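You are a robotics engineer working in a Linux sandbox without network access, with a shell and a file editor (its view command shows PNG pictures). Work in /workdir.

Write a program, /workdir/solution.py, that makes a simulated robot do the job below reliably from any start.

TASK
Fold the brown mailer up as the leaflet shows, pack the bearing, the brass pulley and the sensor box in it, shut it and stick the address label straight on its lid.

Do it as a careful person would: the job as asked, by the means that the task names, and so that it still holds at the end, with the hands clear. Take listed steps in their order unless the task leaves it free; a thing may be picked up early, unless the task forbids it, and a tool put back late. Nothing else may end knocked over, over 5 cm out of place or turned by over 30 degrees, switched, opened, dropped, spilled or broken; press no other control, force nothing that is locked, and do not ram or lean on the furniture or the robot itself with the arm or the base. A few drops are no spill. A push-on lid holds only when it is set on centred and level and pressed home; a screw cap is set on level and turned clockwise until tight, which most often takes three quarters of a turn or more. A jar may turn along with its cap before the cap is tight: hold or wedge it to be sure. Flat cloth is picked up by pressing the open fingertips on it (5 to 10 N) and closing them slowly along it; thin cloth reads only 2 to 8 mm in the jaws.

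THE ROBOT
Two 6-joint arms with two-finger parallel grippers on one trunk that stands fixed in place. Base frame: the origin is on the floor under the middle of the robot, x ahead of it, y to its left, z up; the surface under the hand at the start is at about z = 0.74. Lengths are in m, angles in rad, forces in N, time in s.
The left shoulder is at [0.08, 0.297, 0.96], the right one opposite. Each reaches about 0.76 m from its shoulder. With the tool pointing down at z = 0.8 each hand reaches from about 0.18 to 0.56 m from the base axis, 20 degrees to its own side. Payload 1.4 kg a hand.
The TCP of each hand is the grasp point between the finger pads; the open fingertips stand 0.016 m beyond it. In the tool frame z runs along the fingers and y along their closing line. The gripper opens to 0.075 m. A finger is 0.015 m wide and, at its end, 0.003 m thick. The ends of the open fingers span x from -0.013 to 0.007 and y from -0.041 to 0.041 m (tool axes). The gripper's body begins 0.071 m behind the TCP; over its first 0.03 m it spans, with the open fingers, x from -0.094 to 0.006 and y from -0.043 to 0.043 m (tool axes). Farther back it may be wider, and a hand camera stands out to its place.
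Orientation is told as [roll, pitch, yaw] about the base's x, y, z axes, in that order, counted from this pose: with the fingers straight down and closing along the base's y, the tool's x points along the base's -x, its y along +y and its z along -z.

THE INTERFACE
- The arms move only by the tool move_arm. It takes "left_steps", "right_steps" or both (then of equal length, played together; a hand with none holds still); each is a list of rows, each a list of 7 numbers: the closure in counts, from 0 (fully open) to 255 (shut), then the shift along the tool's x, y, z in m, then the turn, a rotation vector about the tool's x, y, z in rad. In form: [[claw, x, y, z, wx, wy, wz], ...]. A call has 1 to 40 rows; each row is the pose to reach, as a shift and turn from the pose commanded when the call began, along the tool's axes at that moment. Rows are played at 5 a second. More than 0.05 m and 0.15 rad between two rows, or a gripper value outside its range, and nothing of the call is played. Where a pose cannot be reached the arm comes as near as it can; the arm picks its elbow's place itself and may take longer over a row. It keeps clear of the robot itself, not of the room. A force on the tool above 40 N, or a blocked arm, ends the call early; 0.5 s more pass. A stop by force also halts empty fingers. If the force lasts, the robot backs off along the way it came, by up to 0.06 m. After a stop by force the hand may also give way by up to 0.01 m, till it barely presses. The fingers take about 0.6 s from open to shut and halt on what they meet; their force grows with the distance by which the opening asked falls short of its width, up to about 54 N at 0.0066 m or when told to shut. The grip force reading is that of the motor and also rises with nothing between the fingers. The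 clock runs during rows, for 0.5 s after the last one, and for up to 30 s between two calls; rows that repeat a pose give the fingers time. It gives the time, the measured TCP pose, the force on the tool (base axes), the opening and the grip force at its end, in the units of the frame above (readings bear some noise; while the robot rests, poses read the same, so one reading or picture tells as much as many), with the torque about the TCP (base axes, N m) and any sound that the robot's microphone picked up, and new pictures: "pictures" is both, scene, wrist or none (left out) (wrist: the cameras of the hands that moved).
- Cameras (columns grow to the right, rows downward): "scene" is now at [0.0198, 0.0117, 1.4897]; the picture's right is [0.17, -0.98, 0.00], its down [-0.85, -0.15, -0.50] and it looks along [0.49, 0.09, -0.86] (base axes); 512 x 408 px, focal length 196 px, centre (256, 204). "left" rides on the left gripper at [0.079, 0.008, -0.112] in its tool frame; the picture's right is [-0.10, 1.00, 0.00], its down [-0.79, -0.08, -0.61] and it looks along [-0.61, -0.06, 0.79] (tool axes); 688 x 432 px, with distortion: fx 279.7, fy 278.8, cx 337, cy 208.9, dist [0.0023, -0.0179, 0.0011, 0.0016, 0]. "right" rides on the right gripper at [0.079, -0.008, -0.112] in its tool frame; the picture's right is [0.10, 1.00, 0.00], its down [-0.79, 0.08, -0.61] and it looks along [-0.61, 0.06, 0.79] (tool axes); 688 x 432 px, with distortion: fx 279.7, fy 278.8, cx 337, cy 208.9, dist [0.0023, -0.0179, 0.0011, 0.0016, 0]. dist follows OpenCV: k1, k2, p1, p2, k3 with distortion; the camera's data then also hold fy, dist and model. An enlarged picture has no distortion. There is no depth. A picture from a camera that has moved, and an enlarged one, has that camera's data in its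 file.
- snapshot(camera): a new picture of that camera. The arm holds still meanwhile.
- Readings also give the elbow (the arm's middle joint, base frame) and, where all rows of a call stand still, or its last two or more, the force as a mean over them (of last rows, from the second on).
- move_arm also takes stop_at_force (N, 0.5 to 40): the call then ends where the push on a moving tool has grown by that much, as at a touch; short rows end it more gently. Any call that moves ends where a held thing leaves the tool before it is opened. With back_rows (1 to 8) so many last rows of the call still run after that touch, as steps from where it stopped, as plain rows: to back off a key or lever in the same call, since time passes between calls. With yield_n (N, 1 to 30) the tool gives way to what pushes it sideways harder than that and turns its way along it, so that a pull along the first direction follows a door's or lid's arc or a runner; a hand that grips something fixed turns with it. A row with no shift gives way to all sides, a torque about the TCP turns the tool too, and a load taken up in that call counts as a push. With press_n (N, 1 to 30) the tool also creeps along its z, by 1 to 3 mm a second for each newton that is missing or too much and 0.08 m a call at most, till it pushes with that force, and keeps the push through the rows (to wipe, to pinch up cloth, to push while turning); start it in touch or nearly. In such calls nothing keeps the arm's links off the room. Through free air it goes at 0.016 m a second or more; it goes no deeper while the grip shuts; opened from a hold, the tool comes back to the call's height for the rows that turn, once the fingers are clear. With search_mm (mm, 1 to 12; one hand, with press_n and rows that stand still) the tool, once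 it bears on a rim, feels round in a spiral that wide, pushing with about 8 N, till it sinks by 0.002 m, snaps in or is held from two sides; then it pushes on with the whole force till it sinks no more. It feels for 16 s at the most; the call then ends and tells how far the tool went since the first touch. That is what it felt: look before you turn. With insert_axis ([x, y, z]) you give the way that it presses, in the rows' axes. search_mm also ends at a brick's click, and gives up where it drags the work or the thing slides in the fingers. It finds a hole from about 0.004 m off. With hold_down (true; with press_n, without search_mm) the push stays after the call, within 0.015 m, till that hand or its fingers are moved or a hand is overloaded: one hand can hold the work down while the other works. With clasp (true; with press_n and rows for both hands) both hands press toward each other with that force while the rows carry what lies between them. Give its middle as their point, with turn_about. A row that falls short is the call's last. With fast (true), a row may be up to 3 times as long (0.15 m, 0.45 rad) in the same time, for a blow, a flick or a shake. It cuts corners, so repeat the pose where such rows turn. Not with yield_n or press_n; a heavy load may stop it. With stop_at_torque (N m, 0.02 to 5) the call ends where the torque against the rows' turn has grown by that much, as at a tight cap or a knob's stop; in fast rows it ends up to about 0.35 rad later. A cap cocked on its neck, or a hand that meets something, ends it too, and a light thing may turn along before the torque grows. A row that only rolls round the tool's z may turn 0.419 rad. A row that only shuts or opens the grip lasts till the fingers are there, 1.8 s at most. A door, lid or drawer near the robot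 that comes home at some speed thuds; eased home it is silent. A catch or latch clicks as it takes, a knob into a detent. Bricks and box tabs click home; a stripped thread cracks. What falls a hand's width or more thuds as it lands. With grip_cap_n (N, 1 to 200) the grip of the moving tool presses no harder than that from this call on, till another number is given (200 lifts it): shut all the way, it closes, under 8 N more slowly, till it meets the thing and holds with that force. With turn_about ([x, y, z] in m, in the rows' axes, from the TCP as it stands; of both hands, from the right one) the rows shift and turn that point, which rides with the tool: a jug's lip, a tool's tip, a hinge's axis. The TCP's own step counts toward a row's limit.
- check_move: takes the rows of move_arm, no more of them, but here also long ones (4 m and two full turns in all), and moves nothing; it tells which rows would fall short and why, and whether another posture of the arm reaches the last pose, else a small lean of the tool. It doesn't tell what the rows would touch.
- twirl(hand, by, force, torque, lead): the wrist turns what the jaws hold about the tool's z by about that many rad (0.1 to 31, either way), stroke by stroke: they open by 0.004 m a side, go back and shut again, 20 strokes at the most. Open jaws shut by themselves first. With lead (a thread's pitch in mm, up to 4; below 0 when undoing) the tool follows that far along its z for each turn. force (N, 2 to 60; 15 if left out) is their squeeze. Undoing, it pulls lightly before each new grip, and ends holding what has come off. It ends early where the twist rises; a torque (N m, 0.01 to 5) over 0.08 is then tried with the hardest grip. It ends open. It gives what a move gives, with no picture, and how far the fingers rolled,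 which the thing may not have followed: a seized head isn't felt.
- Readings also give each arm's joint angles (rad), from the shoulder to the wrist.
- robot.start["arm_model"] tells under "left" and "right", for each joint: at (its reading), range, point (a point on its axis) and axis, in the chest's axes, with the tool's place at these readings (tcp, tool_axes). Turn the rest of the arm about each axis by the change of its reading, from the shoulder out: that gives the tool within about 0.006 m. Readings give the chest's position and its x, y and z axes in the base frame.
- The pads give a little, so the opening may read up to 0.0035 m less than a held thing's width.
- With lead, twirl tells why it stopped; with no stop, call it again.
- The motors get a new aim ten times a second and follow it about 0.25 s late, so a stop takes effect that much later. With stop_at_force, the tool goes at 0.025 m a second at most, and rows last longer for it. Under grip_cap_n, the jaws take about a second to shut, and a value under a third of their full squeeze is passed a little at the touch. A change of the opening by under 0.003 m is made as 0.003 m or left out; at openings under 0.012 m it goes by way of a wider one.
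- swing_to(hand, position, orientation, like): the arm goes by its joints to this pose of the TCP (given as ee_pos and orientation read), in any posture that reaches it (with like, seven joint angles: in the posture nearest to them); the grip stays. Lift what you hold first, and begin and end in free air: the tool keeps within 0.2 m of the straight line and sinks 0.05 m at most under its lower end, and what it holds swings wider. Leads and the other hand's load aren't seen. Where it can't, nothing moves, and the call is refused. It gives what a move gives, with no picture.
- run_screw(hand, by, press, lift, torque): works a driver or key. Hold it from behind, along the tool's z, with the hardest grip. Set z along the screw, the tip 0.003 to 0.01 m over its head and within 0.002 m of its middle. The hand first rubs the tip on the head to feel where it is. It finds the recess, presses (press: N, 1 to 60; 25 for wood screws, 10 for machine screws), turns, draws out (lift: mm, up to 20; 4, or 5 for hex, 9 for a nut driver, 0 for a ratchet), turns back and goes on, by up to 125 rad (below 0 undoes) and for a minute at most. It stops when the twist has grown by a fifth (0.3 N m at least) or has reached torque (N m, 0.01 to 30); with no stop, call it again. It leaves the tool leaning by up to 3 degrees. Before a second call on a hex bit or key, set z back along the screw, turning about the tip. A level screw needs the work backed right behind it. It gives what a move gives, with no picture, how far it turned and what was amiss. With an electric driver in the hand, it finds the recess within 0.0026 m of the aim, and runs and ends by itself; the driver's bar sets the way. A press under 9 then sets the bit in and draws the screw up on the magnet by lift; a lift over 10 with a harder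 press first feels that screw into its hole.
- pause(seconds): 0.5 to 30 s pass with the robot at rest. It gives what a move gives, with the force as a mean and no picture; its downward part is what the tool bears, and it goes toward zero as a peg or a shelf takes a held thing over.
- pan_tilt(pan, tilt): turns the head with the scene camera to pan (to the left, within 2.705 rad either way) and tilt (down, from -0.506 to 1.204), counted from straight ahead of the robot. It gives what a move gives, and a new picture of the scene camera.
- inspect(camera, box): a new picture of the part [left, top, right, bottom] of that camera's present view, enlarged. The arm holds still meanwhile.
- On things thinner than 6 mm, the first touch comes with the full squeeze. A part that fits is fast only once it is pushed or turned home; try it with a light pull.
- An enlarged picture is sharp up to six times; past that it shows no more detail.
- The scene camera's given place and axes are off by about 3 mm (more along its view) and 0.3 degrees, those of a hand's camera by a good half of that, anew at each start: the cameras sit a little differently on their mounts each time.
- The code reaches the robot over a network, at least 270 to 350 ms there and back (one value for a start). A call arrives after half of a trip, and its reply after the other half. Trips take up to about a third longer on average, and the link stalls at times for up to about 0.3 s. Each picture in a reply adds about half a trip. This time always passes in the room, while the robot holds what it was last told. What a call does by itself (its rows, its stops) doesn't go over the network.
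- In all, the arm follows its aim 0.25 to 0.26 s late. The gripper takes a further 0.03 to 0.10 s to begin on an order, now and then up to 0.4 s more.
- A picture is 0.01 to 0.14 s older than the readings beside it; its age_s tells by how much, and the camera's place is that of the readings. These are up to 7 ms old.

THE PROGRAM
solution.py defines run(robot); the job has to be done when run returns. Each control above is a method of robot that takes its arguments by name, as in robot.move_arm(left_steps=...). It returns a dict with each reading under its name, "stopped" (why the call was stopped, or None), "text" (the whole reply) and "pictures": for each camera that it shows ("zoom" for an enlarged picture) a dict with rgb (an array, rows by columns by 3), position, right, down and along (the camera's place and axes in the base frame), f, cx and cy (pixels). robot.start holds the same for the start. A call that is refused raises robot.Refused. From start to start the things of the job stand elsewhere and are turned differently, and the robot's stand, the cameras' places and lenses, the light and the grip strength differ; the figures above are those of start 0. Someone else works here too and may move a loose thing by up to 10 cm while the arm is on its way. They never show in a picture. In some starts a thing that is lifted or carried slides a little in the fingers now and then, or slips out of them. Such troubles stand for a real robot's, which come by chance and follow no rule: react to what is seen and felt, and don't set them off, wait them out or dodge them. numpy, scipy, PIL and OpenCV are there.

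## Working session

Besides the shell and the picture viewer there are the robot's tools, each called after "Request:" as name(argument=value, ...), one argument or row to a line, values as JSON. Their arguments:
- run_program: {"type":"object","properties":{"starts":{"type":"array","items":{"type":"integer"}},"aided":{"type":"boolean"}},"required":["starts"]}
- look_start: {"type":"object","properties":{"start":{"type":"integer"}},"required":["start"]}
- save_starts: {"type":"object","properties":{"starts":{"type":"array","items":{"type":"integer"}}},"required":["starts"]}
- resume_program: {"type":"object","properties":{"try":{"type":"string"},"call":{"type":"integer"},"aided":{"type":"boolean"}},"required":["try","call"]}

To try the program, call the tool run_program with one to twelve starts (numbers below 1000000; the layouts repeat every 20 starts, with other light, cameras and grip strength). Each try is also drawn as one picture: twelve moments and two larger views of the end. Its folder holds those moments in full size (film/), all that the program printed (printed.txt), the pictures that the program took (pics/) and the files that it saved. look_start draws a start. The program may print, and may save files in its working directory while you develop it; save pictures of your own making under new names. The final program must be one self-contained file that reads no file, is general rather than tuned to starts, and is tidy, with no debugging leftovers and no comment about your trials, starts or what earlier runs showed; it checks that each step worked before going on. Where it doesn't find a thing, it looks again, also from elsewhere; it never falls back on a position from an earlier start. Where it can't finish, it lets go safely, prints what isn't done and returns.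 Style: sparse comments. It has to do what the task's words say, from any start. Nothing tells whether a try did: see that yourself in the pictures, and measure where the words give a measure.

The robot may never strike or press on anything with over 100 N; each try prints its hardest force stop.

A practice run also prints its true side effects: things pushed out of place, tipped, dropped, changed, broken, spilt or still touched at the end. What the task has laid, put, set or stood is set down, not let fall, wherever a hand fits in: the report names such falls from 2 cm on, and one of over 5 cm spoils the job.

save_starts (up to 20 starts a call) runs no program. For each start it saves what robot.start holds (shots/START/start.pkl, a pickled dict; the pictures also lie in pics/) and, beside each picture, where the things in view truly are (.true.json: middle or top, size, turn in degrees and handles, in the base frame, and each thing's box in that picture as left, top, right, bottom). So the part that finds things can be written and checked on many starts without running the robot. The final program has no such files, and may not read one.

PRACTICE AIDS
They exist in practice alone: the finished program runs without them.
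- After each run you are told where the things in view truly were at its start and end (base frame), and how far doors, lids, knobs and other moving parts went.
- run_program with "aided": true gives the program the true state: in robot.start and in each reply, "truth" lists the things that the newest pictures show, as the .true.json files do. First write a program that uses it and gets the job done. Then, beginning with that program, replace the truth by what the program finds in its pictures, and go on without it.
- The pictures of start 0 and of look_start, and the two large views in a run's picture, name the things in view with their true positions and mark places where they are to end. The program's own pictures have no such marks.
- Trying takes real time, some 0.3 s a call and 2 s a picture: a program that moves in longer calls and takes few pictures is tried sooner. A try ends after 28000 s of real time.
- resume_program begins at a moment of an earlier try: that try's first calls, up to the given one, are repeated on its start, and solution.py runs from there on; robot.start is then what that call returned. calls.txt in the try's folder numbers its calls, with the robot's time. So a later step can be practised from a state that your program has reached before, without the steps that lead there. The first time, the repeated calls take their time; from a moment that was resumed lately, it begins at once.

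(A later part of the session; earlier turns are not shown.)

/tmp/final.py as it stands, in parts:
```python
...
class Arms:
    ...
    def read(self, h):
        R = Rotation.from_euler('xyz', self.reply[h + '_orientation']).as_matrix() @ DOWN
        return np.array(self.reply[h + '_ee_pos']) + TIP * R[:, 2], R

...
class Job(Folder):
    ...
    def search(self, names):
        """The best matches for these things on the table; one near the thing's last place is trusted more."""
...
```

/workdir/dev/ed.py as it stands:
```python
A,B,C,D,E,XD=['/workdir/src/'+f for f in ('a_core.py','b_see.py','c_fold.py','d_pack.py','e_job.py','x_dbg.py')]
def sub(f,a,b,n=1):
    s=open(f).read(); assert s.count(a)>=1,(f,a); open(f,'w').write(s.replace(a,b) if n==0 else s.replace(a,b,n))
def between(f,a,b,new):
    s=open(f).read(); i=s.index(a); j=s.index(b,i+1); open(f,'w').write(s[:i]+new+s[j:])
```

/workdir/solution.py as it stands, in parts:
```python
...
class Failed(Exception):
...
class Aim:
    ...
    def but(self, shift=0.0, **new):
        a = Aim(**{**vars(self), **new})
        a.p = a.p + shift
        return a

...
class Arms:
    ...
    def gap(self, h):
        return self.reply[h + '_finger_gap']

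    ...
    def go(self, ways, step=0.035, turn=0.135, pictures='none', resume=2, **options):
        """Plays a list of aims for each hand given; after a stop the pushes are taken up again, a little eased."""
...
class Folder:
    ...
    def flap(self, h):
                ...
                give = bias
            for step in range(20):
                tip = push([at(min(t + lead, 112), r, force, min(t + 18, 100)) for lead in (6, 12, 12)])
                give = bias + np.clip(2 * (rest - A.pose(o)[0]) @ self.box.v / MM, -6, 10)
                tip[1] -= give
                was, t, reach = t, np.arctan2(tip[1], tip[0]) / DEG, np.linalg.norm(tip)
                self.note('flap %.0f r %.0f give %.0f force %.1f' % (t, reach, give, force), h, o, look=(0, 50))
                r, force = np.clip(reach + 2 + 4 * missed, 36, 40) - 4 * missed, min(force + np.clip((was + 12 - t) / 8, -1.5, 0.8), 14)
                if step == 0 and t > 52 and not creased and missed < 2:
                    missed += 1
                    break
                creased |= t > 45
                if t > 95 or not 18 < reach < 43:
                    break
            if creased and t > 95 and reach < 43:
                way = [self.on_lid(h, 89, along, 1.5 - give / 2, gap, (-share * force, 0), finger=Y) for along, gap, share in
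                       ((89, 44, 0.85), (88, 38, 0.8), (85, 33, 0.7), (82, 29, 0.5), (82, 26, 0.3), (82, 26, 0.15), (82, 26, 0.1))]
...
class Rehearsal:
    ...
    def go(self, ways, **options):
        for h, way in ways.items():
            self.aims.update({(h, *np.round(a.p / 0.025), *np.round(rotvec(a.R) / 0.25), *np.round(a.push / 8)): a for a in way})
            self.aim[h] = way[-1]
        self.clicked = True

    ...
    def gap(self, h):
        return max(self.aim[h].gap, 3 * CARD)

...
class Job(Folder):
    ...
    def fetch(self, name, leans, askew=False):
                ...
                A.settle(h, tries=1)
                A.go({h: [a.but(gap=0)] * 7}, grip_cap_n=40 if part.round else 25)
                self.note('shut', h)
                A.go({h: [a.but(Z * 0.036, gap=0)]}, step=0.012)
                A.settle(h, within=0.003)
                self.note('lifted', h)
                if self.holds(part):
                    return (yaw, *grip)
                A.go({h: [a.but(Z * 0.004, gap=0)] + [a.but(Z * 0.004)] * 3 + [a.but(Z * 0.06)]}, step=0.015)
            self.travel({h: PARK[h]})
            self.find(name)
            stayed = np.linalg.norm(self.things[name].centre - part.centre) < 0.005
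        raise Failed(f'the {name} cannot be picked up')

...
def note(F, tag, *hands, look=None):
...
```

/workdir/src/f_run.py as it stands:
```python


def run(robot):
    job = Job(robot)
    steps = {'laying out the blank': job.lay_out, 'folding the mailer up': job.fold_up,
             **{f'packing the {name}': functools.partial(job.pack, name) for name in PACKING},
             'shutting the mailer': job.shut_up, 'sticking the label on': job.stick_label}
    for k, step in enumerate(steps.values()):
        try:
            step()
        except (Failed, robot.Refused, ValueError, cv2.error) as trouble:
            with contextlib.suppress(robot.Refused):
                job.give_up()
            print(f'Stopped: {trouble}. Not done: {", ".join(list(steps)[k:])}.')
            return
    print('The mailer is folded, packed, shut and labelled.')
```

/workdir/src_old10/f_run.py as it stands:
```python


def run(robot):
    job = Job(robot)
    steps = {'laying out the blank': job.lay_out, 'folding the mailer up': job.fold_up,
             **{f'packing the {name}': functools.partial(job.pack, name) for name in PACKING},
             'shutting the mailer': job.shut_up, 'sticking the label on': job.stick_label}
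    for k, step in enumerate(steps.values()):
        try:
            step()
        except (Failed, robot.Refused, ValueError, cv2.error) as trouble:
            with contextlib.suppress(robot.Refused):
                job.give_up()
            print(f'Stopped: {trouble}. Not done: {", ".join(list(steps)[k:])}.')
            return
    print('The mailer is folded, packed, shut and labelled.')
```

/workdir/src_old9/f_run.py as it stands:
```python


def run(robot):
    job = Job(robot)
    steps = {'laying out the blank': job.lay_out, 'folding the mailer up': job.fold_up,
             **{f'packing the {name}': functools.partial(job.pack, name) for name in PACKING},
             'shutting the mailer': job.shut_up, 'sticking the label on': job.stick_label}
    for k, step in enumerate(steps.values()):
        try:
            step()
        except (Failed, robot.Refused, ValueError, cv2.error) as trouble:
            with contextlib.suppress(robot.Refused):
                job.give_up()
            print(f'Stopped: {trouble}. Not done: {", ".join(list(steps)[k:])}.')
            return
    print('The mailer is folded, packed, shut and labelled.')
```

View /tmp/m.png

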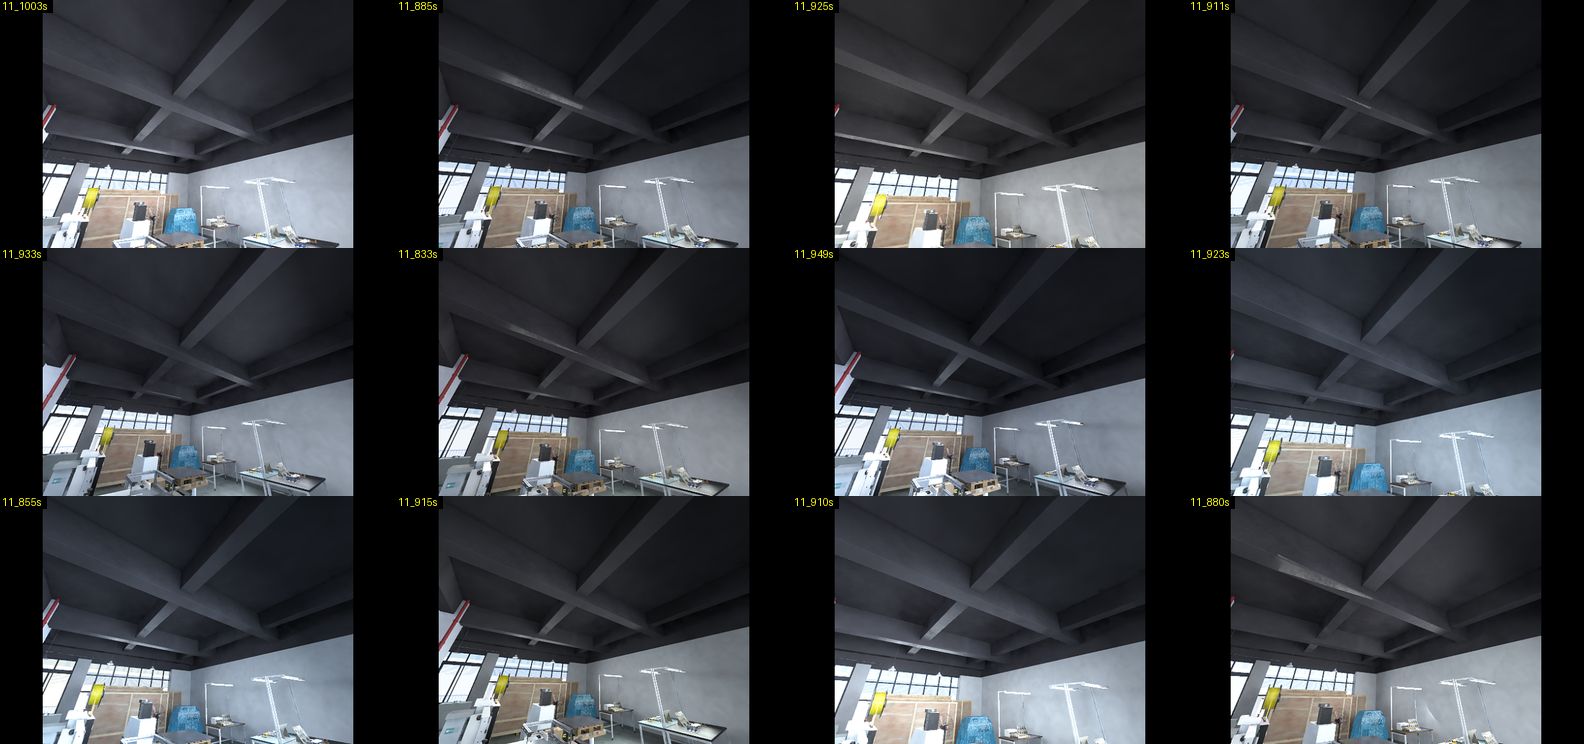

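```bash
cd /workdir; sed -n '/== set/,/== bearing/p' runs/100_start171/log.txt | cut -c1-150; echo; sed -n '/== plan/,/== blank/p' runs/100_start184/log.txt | tail -22 | cut -c1-170; cat mkfinal
```

```text
== set: call 213 sim 593 real 1215
218 bearing 0.86 (327 301) err(2 6) tilt 0 space 15 grip [30.   42.    0.    0.08]
222 [608] shut: l(292 -76 7) e(1 -2 -1) g45 F(1 -1 0)
224 [610] lifted: l(291 -75 44) e(0 -1 0) g45 F(1 -1 -1)
!! stopped in row 8 (left hand): the held thing left the tool; the commanded pose is now the  7 of 8 []
226 [614] beside: l(216 0 51) e(0 0 0) g0 F(0 0 0)
228 look (407 12 -90) seen 0.95 err(1 2 0.3) lid=-1 | 
230 bearing 0.94 (383 242) err(1 3) tilt 0 
235 bearing 0.87 (384 242) err(2 3) tilt 0 space 23 grip [ 0.   42.    0.    0.08]
240 [636] shut: l(231 -18 7) e(0 -1 -1) g45 F(0 0 0)
!! stopped in row 3 (left hand): the held thing left the tool; the commanded pose is now the  2 of 3 []
242 [640] lifted: l(230 -18 42) e(0 -1 -2) g0 F(0 0 0)
!! stopped in row 4 (left hand): the force on the tool passed its limit at 40 N (the readings 3 of 10 []
247 bearing 1.05 (395 262) err(1 3) tilt 0 
251 bearing 0.78 (396 263) err(2 4) tilt 0 space 23 grip [ 0.   42.    0.    0.08]
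255 [663] shut: l(251 -6 8) e(0 -1 0) g43 F(0 1 2)
257 [665] lifted: l(251 -5 44) e(0 0 0) g43 F(0 0 -2)
258 [668] beside: l(214 -4 48) e(-1 2 3) g43 F(1 -1 -1)
259 look (407 12 -90) seen 0.94 err(1 2 0.3) lid=-1 | bw=89 fw=89 lbe=89 lfe=89 liw=96 low=90 lwt=83
262 [675] over: l(-15 11 75) e(1 -1 -2) g43 F(4 -2 -1)
265 [680] there: l(-34 33 22) e(1 0 -1) g43 F(1 0 -2)
266 [682] down: l(-38 36 14) e(-3 3 8) g43 F(2 -2 2)
269 look (411 5 -88) seen 0.86 err(1 2 0.6) lid=-3 | 
270 bearing 0.60 (436 -28) err(3 1) tilt 0 at [34. 24.]
== bearing: call 271 sim 694 real 1358

 51 [118] lifted: l(-101 -164 42) e(0 0 1) g46 F(0 0 -3)
 52 [124] parked [0.3  0.34] True: l(19 -222 43) e(-2 -1 2) g46 F(-2 0 -1)
 55 look (407 146 -146) seen 0.96 err(-7 2 0.3)  | 
 58 bearing 0.98 (304 340) err(-7 3) tilt 0 
 58 pulley 1.00 (363 420) err(-7 4) tilt 0 
 58 sensor box 0.89 (499 417) err(-6 3 0) tilt 0 
== clear: call 59 sim 136 real 276
 59 [136] cage 25 turn 56 of 56 [(array([-138,  -58]), (0, 0)), (array([138,  58]), (0, 0))]:
 63 [148] landed: l(155 -71 5) e(3 1 5) g0 F(-2 -1 6) r(150 72 1) e(-2 0 1) g0 F(-2 -1 4)
 64 [149] seated: l(145 -62 6) e(7 -4 0) g0 F(4 -3 4) r(142 64 1) e(4 6 0) g0 F(3 3 4)
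!! stopped in row 6 (right hand): the force on the tool passed its limit at 40 N (the reading 5 of 15 []
 70 look (356 59 -111) seen 0.08 err(-34 -40 29.0)  | 
 72 look (383 101 -140) seen 0.96 err(-7 2 0.1)  | 
 74 look (383 101 -140) seen 0.96 err(-7 2 0.1)  | 
 74 [160] cage 25 turn 50 of 50 [(array([-138,  -58]), (0, 0)), (array([138,  58]), (0, 0))]:
 78 [178] landed: l(153 -72 5) e(1 0 5) g0 F(0 0 7) r(150 72 0) e(-2 0 0) g0 F(-3 -2 4)
 79 [179] seated: l(144 -64 5) e(6 -6 0) g0 F(3 -3 5) r(145 66 1) e(7 8 0) g0 F(4 2 4)
 80 [183] slid: l(22 -135 3) e(22 6 0) g0 F(6 -2 4) r(111 136 0) e(21 -9 0) g0 F(6 -1 4)
 81 [184] trimmed: l(9 -137 3) e(24 5 1) g0 F(5 -2 5) r(102 144 0) e(24 -5 0) g0 F(7 0 4)
 84 look (352 70 -96) seen 0.96 err(-8 2 0.1)  | 
 84 [191] space 17:
== blank: call 85 sim 193 real 368
#!/usr/bin/env python3
import re,subprocess,sys
src=''.join(open('/workdir/src/'+f).read() for f in ('a_core.py','b_see.py','c_fold.py','d_pack.py','e_job.py','f_run.py'))
L=[l for l in src.split('\n') if '#DBG' not in l and not re.match(r'\s*self\.note(_look|_thing)?\(',l)]
out=sys.argv[1] if len(sys.argv)>1 else '/workdir/solution.py'
open(out,'w').write('\n'.join(L))
subprocess.run(['python3','-m','py_compile',out])
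print(len(L),'lines')
```

```bash
cd /workdir; sed -n 250,376p src/b_see.py; sed -n 1,58p src/d_pack.py; sed -n 150,210p src/d_pack.py; sed -n '/def slide_blank/,/def watch_blank/p' src/e_job.py
```

```text
        return None

    def match(R):
        q = view.pixel(P, R=R)
        return (sample(view.brown, q - 5 * rim.normal) - sample(view.brown, q + 5 * rim.normal)).sum()

    turns = np.arange(-span, span + 0.1)
    at, R = view.at, max((view.R @ rot(np.array([a, b, c]) * DEG) for a in turns for b in turns for c in (-3, 0, 3)), key=match)
    x = np.zeros(6)
    for reach in (12, 10, 8, 6, 4, 3, 3):
        view.at, view.R = at + x[:3], rot(x[3:]) @ R
        rim = Rim(view, box, {})
        P = rim.points(shapes)
        seen, ok = seek_edges(view, view.pixel(P), rim.normal, reach)
        if ok.sum() < 25:
            return None
        for _ in range(3):
            x, r, H = robust_step(lambda x: ((view.pixel(P, at + x[:3], rot(x[3:]) @ R) - seen) * rim.normal).sum(1)[ok],
                                  x, [1e3] * 3 + [10] * 3, reach / 5)
    return (at + x[:3], rot(x[3:]) @ R, np.linalg.inv(H)) if np.median(abs(r)) < 0.5 else None


class Calibration:
    """Fits both arms' joint errors, their cameras' seats and the head camera's offset to the places found for the hand cameras."""
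    SPREAD = np.array(([0.05] * 6 + [0.0015] * 3 + [0.003] * 3) * 2 + [0.005, 0.005, 0.002])

    def __init__(self, arms):
        self.arms, self.shots, self.x = arms, [], np.zeros(27)

    def camera(self, h, q, place, axes, x):
        own = x[12 * HANDS.index(h):]
        p, R = forward(h, q + own[:6])[:2]
        return p + R @ (place + own[6:9]) + x[24:], R @ rot(own[9:12]) @ axes

    def mount(self, h, view):
        p, R = self.arms.read(h)
        return h, self.arms.joints(h), R.T @ (view.at - p), R.T @ view.R

    def correct(self, h, view):
        view.at, view.R = self.camera(*self.mount(h, view), self.x)
        return view

    def count(self, h):
        return sum(shot[0][0] == h for shot in self.shots)

    def add(self, mount, view, box):
        view.at, view.R = self.camera(*mount, self.x)
        fit = place_camera(view, box, 3 if self.count(mount[0]) > 1 else 7)
        if fit is None:
            return
        spread = fit[2] * 0.1 + np.diag([0.001 ** 2] * 3 + [0.0035 ** 2] * 3)
        self.shots.append((mount, fit[0], fit[1], np.linalg.cholesky(np.linalg.inv(spread)).T))

        def miss(x):
            out = [x / self.SPREAD]
            for m, at, R, weight in self.shots:
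                p, Q = self.camera(*m, x)
                out.append(weight @ np.r_[p - at, rotvec(Q @ R.T)])
            return np.concatenate(out)

        self.x = least_squares(miss, self.x, loss='soft_l1', f_scale=2.0, x_scale=self.SPREAD).x
        self.arms.offset, self.arms.shift = {'left': self.x[:6], 'right': self.x[12:18]}, self.x[24:]


# ---------------------------------------------------------------- finding the other things

BLUE, WHITE, GREY, DARK, BROWN = np.array([(85, 105, 150), (235, 235, 235), (95, 100, 105), (25, 25, 30), (215, 175, 125)])
BRASS = np.array([[(105, 85, 35), (95, 65, 15)], [(185, 140, 55), (125, 85, 25)], [(245, 230, 120), (140, 110, 35)],
                  [(255, 240, 130), (225, 170, 45)], [(255, 255, 230), (185, 150, 70)]])
STEEL = (0.6, 2.35, 1.0), (0.7, 1.45, 0.85), (0.85, 0.95, 0.7)
PRINT = [(WHITE, 26, 39, 0, 0, 0, 0, 0), (WHITE * 0.6, 18, 5.5, 0, 0, 29.5, 0, 0), (WHITE * 0.8, 22, 3, 0, 0, 17, 0, 0), (WHITE * 0.7, 18, 6, 0, 0, -23, 0, 0)]
LOOKS = {  # the top's height, half the pattern's width, and its patches in each light: colour, half sizes, rounding, middle, depths (mm)
    'bearing': (18, 30, *([(side * BLUE, 0, 0, 23.2, 0, 0, 0, 18), (ring * GREY, 0, 0, 23.2, 0, 0, 0, 0), (seal * GREY, 0, 0, 19, 0, 0, 0, 0),
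                           (ring * GREY, 0, 0, 13.2, 0, 0, 0, 0), (DARK, 0, 0, 9.6, 0, 0, 0, 0)] for side, ring, seal in STEEL)),
    'pulley': (26, 30, *([(side, 0, 0, 21, 0, 0, hub, hub + 18), (top, 0, 0, 21, 0, 0, hub, hub), (side, 0, 0, 12, 0, 0, 0, hub),
                          (top, 0, 0, 12, 0, 0, 0, 0), (DARK, 0, 0, 4.8, 0, 0, 0, 0)] for top, side in BRASS for hub in (8, 0))),
    'sensor box': (26, 48, [(GREY * 1.2, 39, 22, 0, 0, 0, 0, 26), (WHITE, 39, 22, 0, 0, 0, 0, 0), (BLUE * 1.1, 39, 9, 0, 0, 13, 0, 0),
                            ((BLUE + WHITE) / 2, 33, 5.5, 0, 0, 13, 0, 0), (WHITE * 0.7, 18, 4, 0, -14, -13, 0, 0)]),
    'label': (75, 58, [((GREY + DARK) / 2, 59, 53, 0, 0, 47, 0, 75), (GREY, 59, 53, 0, 0, 47, 0, 0), (WHITE * 0.8, 50, 4, 0, 0, -12, 0, 0), *PRINT]),
    'stuck label': (54, 46, [(BROWN, 70, 70, 0, 0, 0, 0, 0), *PRINT])}
LEAFLET = 0.19


def spot(view, name, centre, reach, step, yaws, packed=False):
    """How well, where and at what yaw the thing's pattern fits best within this reach of the centre."""
    top, half, *patterns = LOOKS[name]
    centre = np.r_[centre[:2], TABLE + top * MM + CARD * packed]
    slant = (view.at - centre) / (view.at - centre)[2]
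    ring = np.array([heading(a) for a in (np.arange(24) + 0.5) * 15 * DEG])

    def template(patches, yaw):
        image = np.full(grid(half * MM, step).shape, BROWN * 0.7 if packed else BLUE, np.uint8).repeat(3, 0).repeat(3, 1)
        for colour, a, b, radius, u, v, *depths in patches:
            P = (ring * radius + np.sign(ring) * (a, b, 0) + (u, v, 0)) @ rot(Z * yaw).T
            corners = corners_on(np.vstack([P + depth * slant for depth in depths]) * MM, 0, len(image) // 2 * step / 3, step / 3)
            cv2.fillConvexPoly(image, cv2.convexHull(corners), colour.tolist(), shift=4)
        return cv2.GaussianBlur(image, (0, 0), 1.5)[1::3, 1::3]

    image = view.plan(view.rgb.astype(np.float32), centre, half * MM + reach, step)
    image[np.indices(image.shape[:2]).sum(0) % 2 == 0] += 14  # a fine grain, so that faint shadows score low
    score, shift, yaw = max((best_match(image, functools.partial(template, patches), yaws, step, cv2.TM_CCOEFF_NORMED)
                             for patches in patterns), key=lambda f: f[0])
    return score, Box(centre + shift, wrap(yaw))


def find_leaflet(view):
    """The middle of the leaflet's foot, with v pointing behind it."""
    step, half, centre = 0.004, 0.24, np.array([0.68, 0, TABLE])

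    def template(yaw):
        u, v, _ = np.moveaxis(grid(half, step) @ rot(Z * yaw), -1, 0)
        paper = (abs(u) < LEAFLET) & (v > 0) & (v < 0.03)
        frame = (abs(u) < LEAFLET + 0.03) & (abs(v) < 0.03) & ~paper
        return paper / paper.sum() - frame / frame.sum()

    rgb = view.rgb.astype(np.float32)
    image = view.plan(np.minimum(rgb[..., 0], rgb[..., 2]) - abs(rgb[..., 0] - rgb[..., 2]), centre, half + 0.25, step)
    _, shift, yaw = best_match(image, template, np.arange(-120, -59, 2) * DEG, step, cv2.TM_CCORR)
    return Box(centre + shift, yaw)


def table_edge(view, start, way):
    """How far from the start the blue table top can be seen to reach that way."""
    k = np.arange(0, 0.35, 0.002)
    P = start + k[:, None, None] * way + np.arange(-0.15, 0.15, 0.005)[:, None] * np.cross(Z, way) * (1 + 2 * abs(way[0]))
    blue = np.percentile(-sample(view.warmth, view.pixel(P)), 70, axis=1)
    return start + way * k[np.flatnonzero(blue < 0.6 * np.median(blue[:30])).min(initial=len(k) - 1)]


# ---------------------------------------------------------------- room for the hands

FINGER = ((-4, 6, 2.5, 0), (-15, 6, 4.5, 13), (-27, 6, 6.5, 26), (-45, 7, 13, 43), (-63, 8, 20, 60), (-94, 9, 25, 72))
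JAWS = np.array([(x, s * t, -z) for *ends, t, z in FINGER for x in (*ends, sum(ends) / 2) for s in (-1, 1)]) * MM
BODY = np.array([(x, y, z) for x in (68, 97) for y in (-14, 14) for z in (114, 142)] + [(x, 0, 125) for x in (20, 45)]
                + [(x, y, 98) for x in (-94, -44, 6) for y in (-43, 43)]
                + [(-44 + r * c, r * s, z) for r, z in ((29, 130), (45, 170), (45, 215)) for c, s in map(polar, range(0, 360, 45))]) * [MM, MM, -MM]
PARK = {h: Aim([0.25, 0.5 * SIDE[h], 0.99], DOWN, OPEN) for h in HANDS}
WIDE = {h: Aim([0.12, 0.58 * SIDE[h], 0.99], tool(0.5 * SIDE[h]), OPEN) for h in HANDS}


def hull(a):
    """Points on the hand."""
    return a.p + np.vstack([JAWS + np.sign(JAWS) * Y * a.gap / 2, BODY]) @ a.R.T


class Solid(Box):
    """An upright thing with a rounded rectangle for its foot; sizes are in mm."""

    def __init__(self, centre, yaw, half, radius, top):
        super().__init__(centre, yaw)
        self.half, self.radius, self.top = np.array(half) * MM, radius * MM, top * MM

    def beside(self, P):
        q = abs((P - self.centre) @ self.R)[..., :2] - self.half
        return np.linalg.norm(np.maximum(q, 0), axis=-1) + np.minimum(q.max(-1), 0) - self.radius

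    def distance(self, P):
        return np.maximum(self.beside(P), P[..., 2] - TABLE - self.top).min()


TRUNK = [Solid((0, 0), 0, (154, 430), 0, 155)] + [Solid(shoulder(h), 0, (0, 0), 65, 300) for h in HANDS]


def room(h, a, solids):
    """How much room the hand has at this aim, from the things round it, the robot and the ends of its reach."""
    P = hull(a)
    return min([(inverse(h, a.p, a.R)[1] - 0.06) / 10, P[-len(BODY):, 2].min() - TABLE - 0.005] + [s.distance(P) for s in TRUNK + solids])


def route(h, start, end, height, solids):
    """Aims that lift the hand to this height, or higher where things are in the way, and take it by its joints over the end."""
    def raised(a, height):
        return a.but(Z * max(0, TABLE + height - hull(a)[:, 2].min()), push=0 * Z, twist=0 * Z)

    def across(height):
        a, b = (inverse(h, raised(c, height).p, c.R)[0] for c in (start, end))
        return [raised(Aim(*forward(h, a + (b - a) * t)[:2], end.gap), height) for t in (0.2, 0.4, 0.6, 0.8)]

    def space(height):
        return min([0.01] + [s.distance(hull(a)) for a in across(height) for s in solids]) - height / 50

    height = max(height + np.array([0, 0.025, 0.05, 0.09]), key=space)
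    return [start.but(push=0 * Z, twist=0 * Z), raised(start, height)] + across(height) + [raised(end, height)]


        at, out, _ = NOTCHES[k]
        tips, options = [path[0].at(*at + 20 * out)] + [box.at(*at) for box in path], []
        for pose in itertools.product((-40, 0, 40, 80), (-8, 0, 10, 22, 34)):
            aims = [fingertip(h, p, *pose) for p in tips]
            free = min(glide(h, a, b.p - a.p) for a, b in zip(aims[1:], aims[2:]))
            space = min(0.02, (free - 0.25) / 15, min(p[0] for p in tips) - front - 0.01)
            if space > -0.01:
                space = min(space, *(room(h, a, solids) for a in aims))
            options.append((space - abs(pose[1] - 5) / 1e4 - abs(pose[0]) / 1e5, pose, np.array([hull(a) for a in aims])))
        return sorted(options, key=lambda o: -o[0])[:4]

    best = (-np.inf, None)
    for i, j in itertools.permutations(range(len(NOTCHES)), 2):
        line = unit(NOTCHES[i][0] - NOTCHES[j][0])
        opposed = min(line @ NOTCHES[i][1] - NOTCHES[i][2], -line @ NOTCHES[j][1] - NOTCHES[j][2])
        if opposed > 0 and min(box.R[1] @ line for box in path) > 0.2:
            for a, b in itertools.product(holds('left', i), holds('right', j)):
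                apart = np.linalg.norm(a[2][:, :, None] - b[2][:, None], axis=-1).min()
                score = min(a[0], b[0], (apart - 0.04) / 2) + opposed / 100 + (a[0] + b[0]) / 10
                best = max(best, (score, {'left': (NOTCHES[i][:2], a[1]), 'right': (NOTCHES[j][:2], b[1])}), key=lambda c: c[0])
    return best


# ---------------------------------------------------------------- the parts

SHAPES = {'bearing': ((0, 0), 23.5, 18), 'pulley': ((0, 0), 21, 26), 'sensor box': ((39, 22), 0, 26)}
PACKING = {'bearing': (42, (16, 8), (30, 16), (35, 20), (35, 29)),  # the hand's lean, then the way in the mailer
           'pulley': (23, (-4, -16), (6, -24), (33, -24), (35, -17)),
           'sensor box': (36, (-27, 0), (-27, 2))}


class Part(Solid):
    def __init__(self, name, centre, yaw=0.0):
        super().__init__(centre, yaw, *SHAPES[name])
        self.name, self.width, self.round = name, 2 * (self.half[1] + self.radius), not self.half[0]

    def grip(self, yaw, lean, roll, gap, above=0.0):
        """The aim for jaws round the part, leaning toward the camera and rolled to one side."""
        R = tool(yaw, -heading(yaw), lean * DEG) @ rot(X * roll * DEG)
        p = self.centre + R @ [2 * MM, 0, 9 * MM]
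        p[2] = TABLE + above + (0.004 if self.round else 0.011) + 0.006 * abs(np.sin(lean * DEG)) + abs(roll) * 0.0003
        return Aim(p, R, gap)

    def grips(self, solids, leans, askew=False):
        """The left hand's grips, the best first: the room that each has, and its yaw, lean, roll and opening."""
        turns = range(0, 360, 15) if self.round else [t + k for t in (0, 180) for k in ((0, -28, 28) if askew else (0,))]
        rolls = (0, -14, 14) if askew and not self.round else (0,)
        options = []
        for turn, lean, roll, gap in itertools.product(turns, leans, rolls, (OPEN, self.width + 0.014)):
            grip, skew = (self.yaw + turn * DEG, lean, roll, gap), (not self.round and turn % 180 > 0) + (roll != 0)
            if gap == OPEN or not skew:
                space = min(room('left', self.grip(*grip, z), solids) for z in (0, 0.06))
                options.append((min(space, 0.012) + gap / 4 - abs(lean - leans[0]) / 2e4 - skew / 400 + np.cos(grip[0]) / 1e3, space, grip))
        return [option[1:] for option in sorted(options, reverse=True)]


def on_label(at, way, slope, gap):
    """The aim for jaws that hold the label's near end by its faces, sloping down that way and a little askew."""
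    across, along = np.cross(Z, way), np.cos(slope * DEG) * way - np.sin(slope * DEG) * Z
    y, z = np.cross(across, along), polar(-30) @ (along, across)
    return Aim(at, np.column_stack([np.cross(y, z), y, z]), gap * MM)
    def slide_blank(self):
        """Cages the blank between two fingertips and slides it toward its place."""
        A, (score, cage, path) = self.arms, self.best_slide()
        if cage is None:
            raise Failed('the flat mailer cannot be slid into place')
        self.note('cage %.0f turn %.0f of %.0f %s' % (score * 1000, (path[-1].yaw - path[0].yaw) / DEG, wrap(self.places['walls'].yaw - self.box.yaw) / DEG, [(c[0][0][:2], c[1]) for c in cage.values()]))

        rise = dict.fromkeys(HANDS, 0.0)

        def tip(h, box, out=0.0, push=(0, 0, 0)):
            (at, outward), pose = cage[h]
            return fingertip(h, box.at(*at + out * outward), *pose).but(Z * rise[h] * (1 - 0.6 * path.index(box) / len(path)), push=push)

        def squeeze(h, box):
            return 1.5 * unit(tip(OTHER[h], box).p - tip(h, box).p) - 3 * Z

        above = {h: tip(h, path[0], 20) for h in HANDS}
        self.travel({h: a.but(Z * 0.025) for h, a in above.items()})
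        A.settle(*HANDS, within=0.002)
        A.go({h: [a.but(Z * z * MM) for z in (15, 10, 6, 3, 0, -3)] + [a.but(push=-Z * f) for f in (2, 3.5, 3.5)] for h, a in above.items()})
        self.note('landed', *HANDS)
        rise = {h: np.clip(A.pose(h)[0][2] - a.p[2], -0.008, 0.008) for h, a in above.items()}
        A.go({h: [tip(h, path[0], out, squeeze(h, path[0]) - 1.5 * path[0].R @ cage[h][0][1]) for out in (17, 10, 4, 0, 0)] for h in HANDS})
        self.note('seated', *HANDS)
        ways = {h: [tip(h, b, 0, squeeze(h, b) + 1.8 * units(tip(h, b).p - tip(h, a).p)) for a, b in zip(path, path[1:])] for h in HANDS}
        if A.go({h: way + way[-1:] for h, way in ways.items()}, step=0.018, resume=0):
            self.note('slid', *HANDS)
            A.go({h: [A.aim[h].but(0.8 * np.clip(A.aim[h].p - A.pose(h)[0], -0.015, 0.015) * (1, 1, 0))] * 2 for h in HANDS}, resume=0)
            self.note('trimmed', *HANDS)
        out = {h: MM * path[-1].R @ cage[h][0][1] for h in HANDS}
        ends = {h: A.aim[h].but(p=A.pose(h)[0], push=0 * Z) for h in HANDS}
        A.go({h: [a.but(out[h] * k + Z * z * MM) for k, z in ((4, -2), (10, 2), (14, 6), (16, 14), (16, 40))] for h, a in ends.items()})
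        self.box = path[-1]

    def find_mailer(self):
        """Searches the whole table for the flat blank, if need be with the hands swung farther out of the way."""
        for hands in (WIDE, PARK):
            self.box = search_mailer(self.eye.zoom(np.array([0.42, 0, TABLE]), 0.6), Box((0.42, 0), 0), {}, 0.3, 180)
            if self.look() > 0.25:
                self.eye.gauge(self.box)
                if self.look() > 0.4:
                    return
            self.travel(hands, 0.2)
        raise Failed('the flat mailer cannot be found')

    def watch_blank(self):
```

```bash
cd /workdir; python3 - <<'EOF'
import glob,re
for f in sorted(glob.glob('runs/09[4-7]_*/log.txt')+glob.glob('runs/100_*/log.txt')):
    L=open(f).read().split('\n'); out=[]; name=None
    for i,l in enumerate(L):
        m=re.search(r'(bearing|pulley|sensor box) ([\d.]+) \(.*?\) err\((.*?)\).*grip \[ *(\S+) +(\S+)',l)
        if m: name=m[1][0]; err=m[3]; lean=m[5]
        m=re.search(r'\] shut: l\(\S+ \S+ (\S+)\) e\((.*?)\) g(\d+)',l)
        if m and name:
            nxt=' '.join(L[i+1:i+5])
            out.append('%s%s z%s g%s%s'%(name,lean.rstrip('.'),m[1],m[3],' SLIP(%s)'%err if 'left the tool' in nxt or re.search(r'lifted: [^g]*g0',nxt) else ''))
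    if out: print(f[5:8],f[14:17],' | '.join(o for o in out if o[0]=='b' or 'SLIP' in o))
EOF
```

```text
094 131 b15 z4 g43 | b42 z7 g46
094 132 b42 z7 g46
094 133 b42 z6 g46
094 135 b28 z4 g46 | b42 z7 g43
094 137 b15 z4 g46 | b42 z6 g46
094 138 b15 z5 g43 | b42 z6 g43
094 139 p15 z4 g41 SLIP(1 4)
094 140 b42 z8 g43
094 141 b15 z5 g43 | b42 z8 g43
094 143 
094 144 b15 z4 g46 | b42 z7 g46
094 146 b-25 z6 g46 | b42 z8 g43
095 142 b28 z10 g44 | b42 z8 g43
095 145 b42 z5 g45 | b42 z9 g43
095 147 b15 z4 g46 | b42 z8 g45
095 148 b28 z4 g46 SLIP(4 -8) | b28 z5 g46 | b42 z8 g46
095 149 b15 z4 g46
095 154 b15 z3 g43 | b42 z6 g43
095 156 b42 z8 g46
095 159 b42 z8 g43
095 163 b42 z6 g46
095 166 s15 z11 g44 SLIP(-5 2 0) | b-25 z7 g46 | b42 z6 g45
095 169 b15 z3 g46 | b42 z7 g43
097 170 b42 z8 g46
097 171 b15 z2 g46 | b42 z7 g45
097 172 b42 z7 g46
097 173 b42 z8 g46
097 175 b28 z3 g46 | b42 z7 g43
097 177 b15 z4 g46 | b42 z8 g46
097 178 b15 z2 g43 | b42 z7 g43
097 180 
097 181 b15 z5 g43 SLIP(-3 -7) | b15 z4 g43 | b42 z6 g43
097 184 b15 z4 g46 | b42 z6 g46
097 186 b-25 z6 g46 | b42 z7 g43
097 189 b15 z4 g46 | b42 z7 g46
100 171 b15 z3 g46 | b42 z7 g45 SLIP(2 6) | b42 z7 g45 SLIP(2 3) | b42 z8 g43 | s36 z14 g44 SLIP(2 6 1)
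100 181 b15 z3 g43 | b42 z8 g43
100 184 b15 z5 g46 | b42 z7 g46 SLIP(-10 2) | b42 z7 g45
100 189 b15 z4 g46 | b42 z7 g46
100 202 b28 z5 g46 | b42 z7 g0 SLIP(-1 1) | b42 z9 g46
100 203 b42 z8 g46
100 205 b42 z6 g45 | b42 z6 g45
100 207 b15 z5 g46 | b42 z8 g46
100 208 b28 z5 g46 | b42 z6 g47
100 214 b15 z1 g43 | b42 z7 g43
100 216 b42 z7 g46
100 219 b42 z7 g45 SLIP(0 10) | b42 z8 g43
```

```bash
cd /workdir; for s in 202 219 184; do echo "# $s"; sed -n '/== set/,/== bearing/p' runs/100_start$s/log.txt | cut -c1-130 | head -14; done; sed -n '/== pulley/,/== sensor/p' runs/100_start171/log.txt | cut -c1-130
```

```text
# 202
== set: call 202 sim 567 real 1296
207 bearing 0.94 (337 364) err(-1 1) tilt 0 space 15 grip [ 0.   42.    0.    0.08]
212 [584] shut: l(355 -65 7) e(0 -1 -1) g0 F(0 0 0)
214 [586] lifted: l(356 -63 45) e(1 1 1) g0 F(1 1 -1)
218 bearing 0.95 (351 432) err(3 2) tilt 0 
222 bearing 0.92 (345 431) err(-3 1) tilt 0 space 23 grip [ 0.   42.    0.    0.08]
226 [608] shut: l(422 -54 9) e(0 1 1) g46 F(0 0 1)
228 [610] lifted: l(422 -57 42) e(0 -2 -2) g46 F(0 0 -4)
229 [614] beside: l(215 -6 47) e(0 0 2) g46 F(2 -2 1)
230 look (408 10 -90) seen 1.00 err(1 2 -0.2) lid=-0 | bw=89 fw=89 lbe=89 lfe=89 liw=98 low=90 lwt=81
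232 [620] over: l(-16 12 76) e(0 0 -1) g46 F(3 -1 -1)
236 [626] there: l(-34 31 22) e(1 -2 0) g46 F(1 -2 0)
237 [628] down: l(-37 35 15) e(-2 1 9) g46 F(2 -2 2)
240 look (411 5 -89) seen 0.99 err(2 2 0.0) lid=-1 | 
# 219
== set: call 190 sim 516 real 1132
195 bearing 0.89 (551 285) err(0 10) tilt 0 space 23 grip [ 0.   42.    0.    0.08]
199 [531] shut: l(267 158 7) e(0 -1 -1) g45 F(-1 1 1)
201 [533] lifted: l(267 159 42) e(0 0 -2) g45 F(1 0 -2)
!! stopped in row 8 (left hand): the held thing left the tool; the commanded pose is now the  7 of 8 []
203 [538] beside: l(216 2 51) e(0 0 0) g0 F(0 -1 0)
205 look (399 16 -90) seen 0.98 err(0 -1 -0.5) lid=-0 | 
207 bearing 0.94 (433 231) err(2 1) tilt 0 
212 bearing 0.89 (435 234) err(4 4) tilt 0 space 23 grip [ 0.   42.    0.    0.08]
216 [558] shut: l(218 43 8) e(1 0 0) g43 F(-1 -1 0)
218 [561] lifted: l(216 41 42) e(-1 -1 -2) g43 F(0 -1 -1)
219 [563] beside: l(214 -4 46) e(-1 2 1) g43 F(1 1 -3)
220 look (399 16 -90) seen 0.98 err(0 -1 -0.1) lid=-0 | bw=89 fw=89 lbe=89 lfe=89 liw=98 low=90 lwt=81
222 [569] over: l(-16 13 78) e(0 0 1) g43 F(0 1 0)
# 184
== set: call 215 sim 578 real 1241
219 bearing 0.71 (301 339) err(-10 2) tilt 0 space 23 grip [315.    42.     0.     0.08]
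223 [591] shut: l(322 -93 7) e(0 0 -1) g46 F(0 1 1)
225 [594] lifted: l(323 -92 44) e(1 0 0) g46 F(-2 -1 0)
!! stopped in row 12 (left hand): the held thing left the tool; the commanded pose is now the 11 of 13 []
227 [598] beside: l(233 -9 48) e(0 0 0) g0 F(0 0 -1)
229 look (399 15 -90) seen 0.95 err(-7 2 0.3) lid=-3 | 
231 bearing 0.91 (359 295) err(-7 3) tilt 0 
237 bearing 0.85 (359 295) err(-7 3) tilt 0 space 18 grip [ 0.   42.    0.    0.08]
242 [620] shut: l(283 -34 7) e(2 0 -1) g45 F(0 -1 1)
244 [623] lifted: l(282 -35 44) e(1 -1 0) g45 F(0 -1 -2)
245 [625] beside: l(216 -5 47) e(1 0 2) g45 F(1 -2 0)
246 look (399 15 -90) seen 0.97 err(-7 2 -0.3) lid=-3 | bw=89 fw=89 lbe=89 lfe=89 liw=99 low=90 lwt=80
248 [631] over: l(-17 12 77) e(-1 0 0) g45 F(4 -3 0)
== pulley: call 296 sim 739 real 1421
301 sensor box 0.75 (504 398) err(2 6 1) tilt 0 space 45 grip [ 0.   36.    0.    0.08]
305 [754] shut: l(390 107 14) e(0 0 -1) g44 F(1 0 1)
!! stopped in row 3 (left hand): the held thing left the tool; the commanded pose is now the  2 of 3 []
308 [759] lifted: l(389 107 51) e(-1 0 1) g0 F(1 -1 -3)
312 sensor box 0.96 (500 414) err(1 4 0) tilt 0 
316 sensor box 0.76 (501 415) err(2 5 1) tilt 0 space 45 grip [ 4.   36.    0.    0.08]
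320 [781] shut: l(407 105 13) e(0 0 -1) g44 F(1 0 1)
322 [784] lifted: l(407 104 50) e(0 -1 -1) g44 F(0 0 -2)
323 [787] beside: l(215 -14 53) e(0 0 2) g44 F(0 1 0)
324 look (411 5 -88) seen 0.87 err(1 2 0.4) lid=-3 | bw=89 fw=89 lbe=89 lfe=89 liw=96 low=90 lwt=83
327 [794] over: l(27 3 83) e(0 -1 0) g44 F(0 1 0)
331 [799] there: l(29 3 27) e(2 -3 -2) g44 F(1 -1 -1)
332 [801] down: l(26 6 18) e(-1 0 5) g44 F(1 -1 3)
335 look (411 5 -88) seen 0.86 err(1 2 0.6) lid=-3 | 
336 sensor box 0.64 (409 32) err(2 2 0) tilt 0 at [-26.  -1.]
== sensor: call 337 sim 813 real 1517
```

```bash
cd /workdir; cat > /tmp/e.py <<'EOF'
exec(open('/workdir/dev/ed.py').read())
sub(E,"""                A.go({h: [a.but(Z * 0.004, gap=0)] + [a.but(Z * 0.004)] * 3 + [a.but(Z * 0.06)]}, step=0.015)
""","""                if A.gap(h) > 0.004:
                    A.go({h: [a.but(Z * 0.004, gap=0)] + [a.but(Z * 0.004)] * 3 + [a.but(Z * 0.06)]}, step=0.015)
""")
sub(C,"step == 0 and t > 52","step == 0 and t > 58")
sub(E,"""            raise Failed('the flat mailer cannot be slid into place')
        self.note('cage""","""            raise Failed('the flat mailer cannot be slid into place')
        self.note('cage""")
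sub(E,"""for c in cage.values()]))

        rise =""","""for c in cage.values()]))
        rise =""")
EOF
python3 /tmp/e.py; cp -r src src_old11; timeout 400 python3 dev/smoke.py 3 2>&1 | tail -8; ./mkfinal; grep -n -E "note|DBG|print\(" solution.py
```

```text
2011 lines
fold_side failed: a side wall does not latch
fold_side failed: a side wall does not latch
pack failed: the bearing cannot be packed
pack failed: the sensor box cannot be packed
flap failed: the tuck flap does not fold
calls 699 t 68
Stopped: a side wall does not latch. Not done: folding the mailer up, packing the bearing, packing the pulley, packing the sensor box, shutting the mailer, sticking the label on.
2011 lines
1212:    """Stands in for the arms and notes their aims, to choose a place for the mailer before the steps are taken."""
2008:            print(f'Stopped: {trouble}. Not done: {", ".join(list(steps)[k:])}.')
2010:    print('The mailer is folded, packed, shut and labelled.')
```

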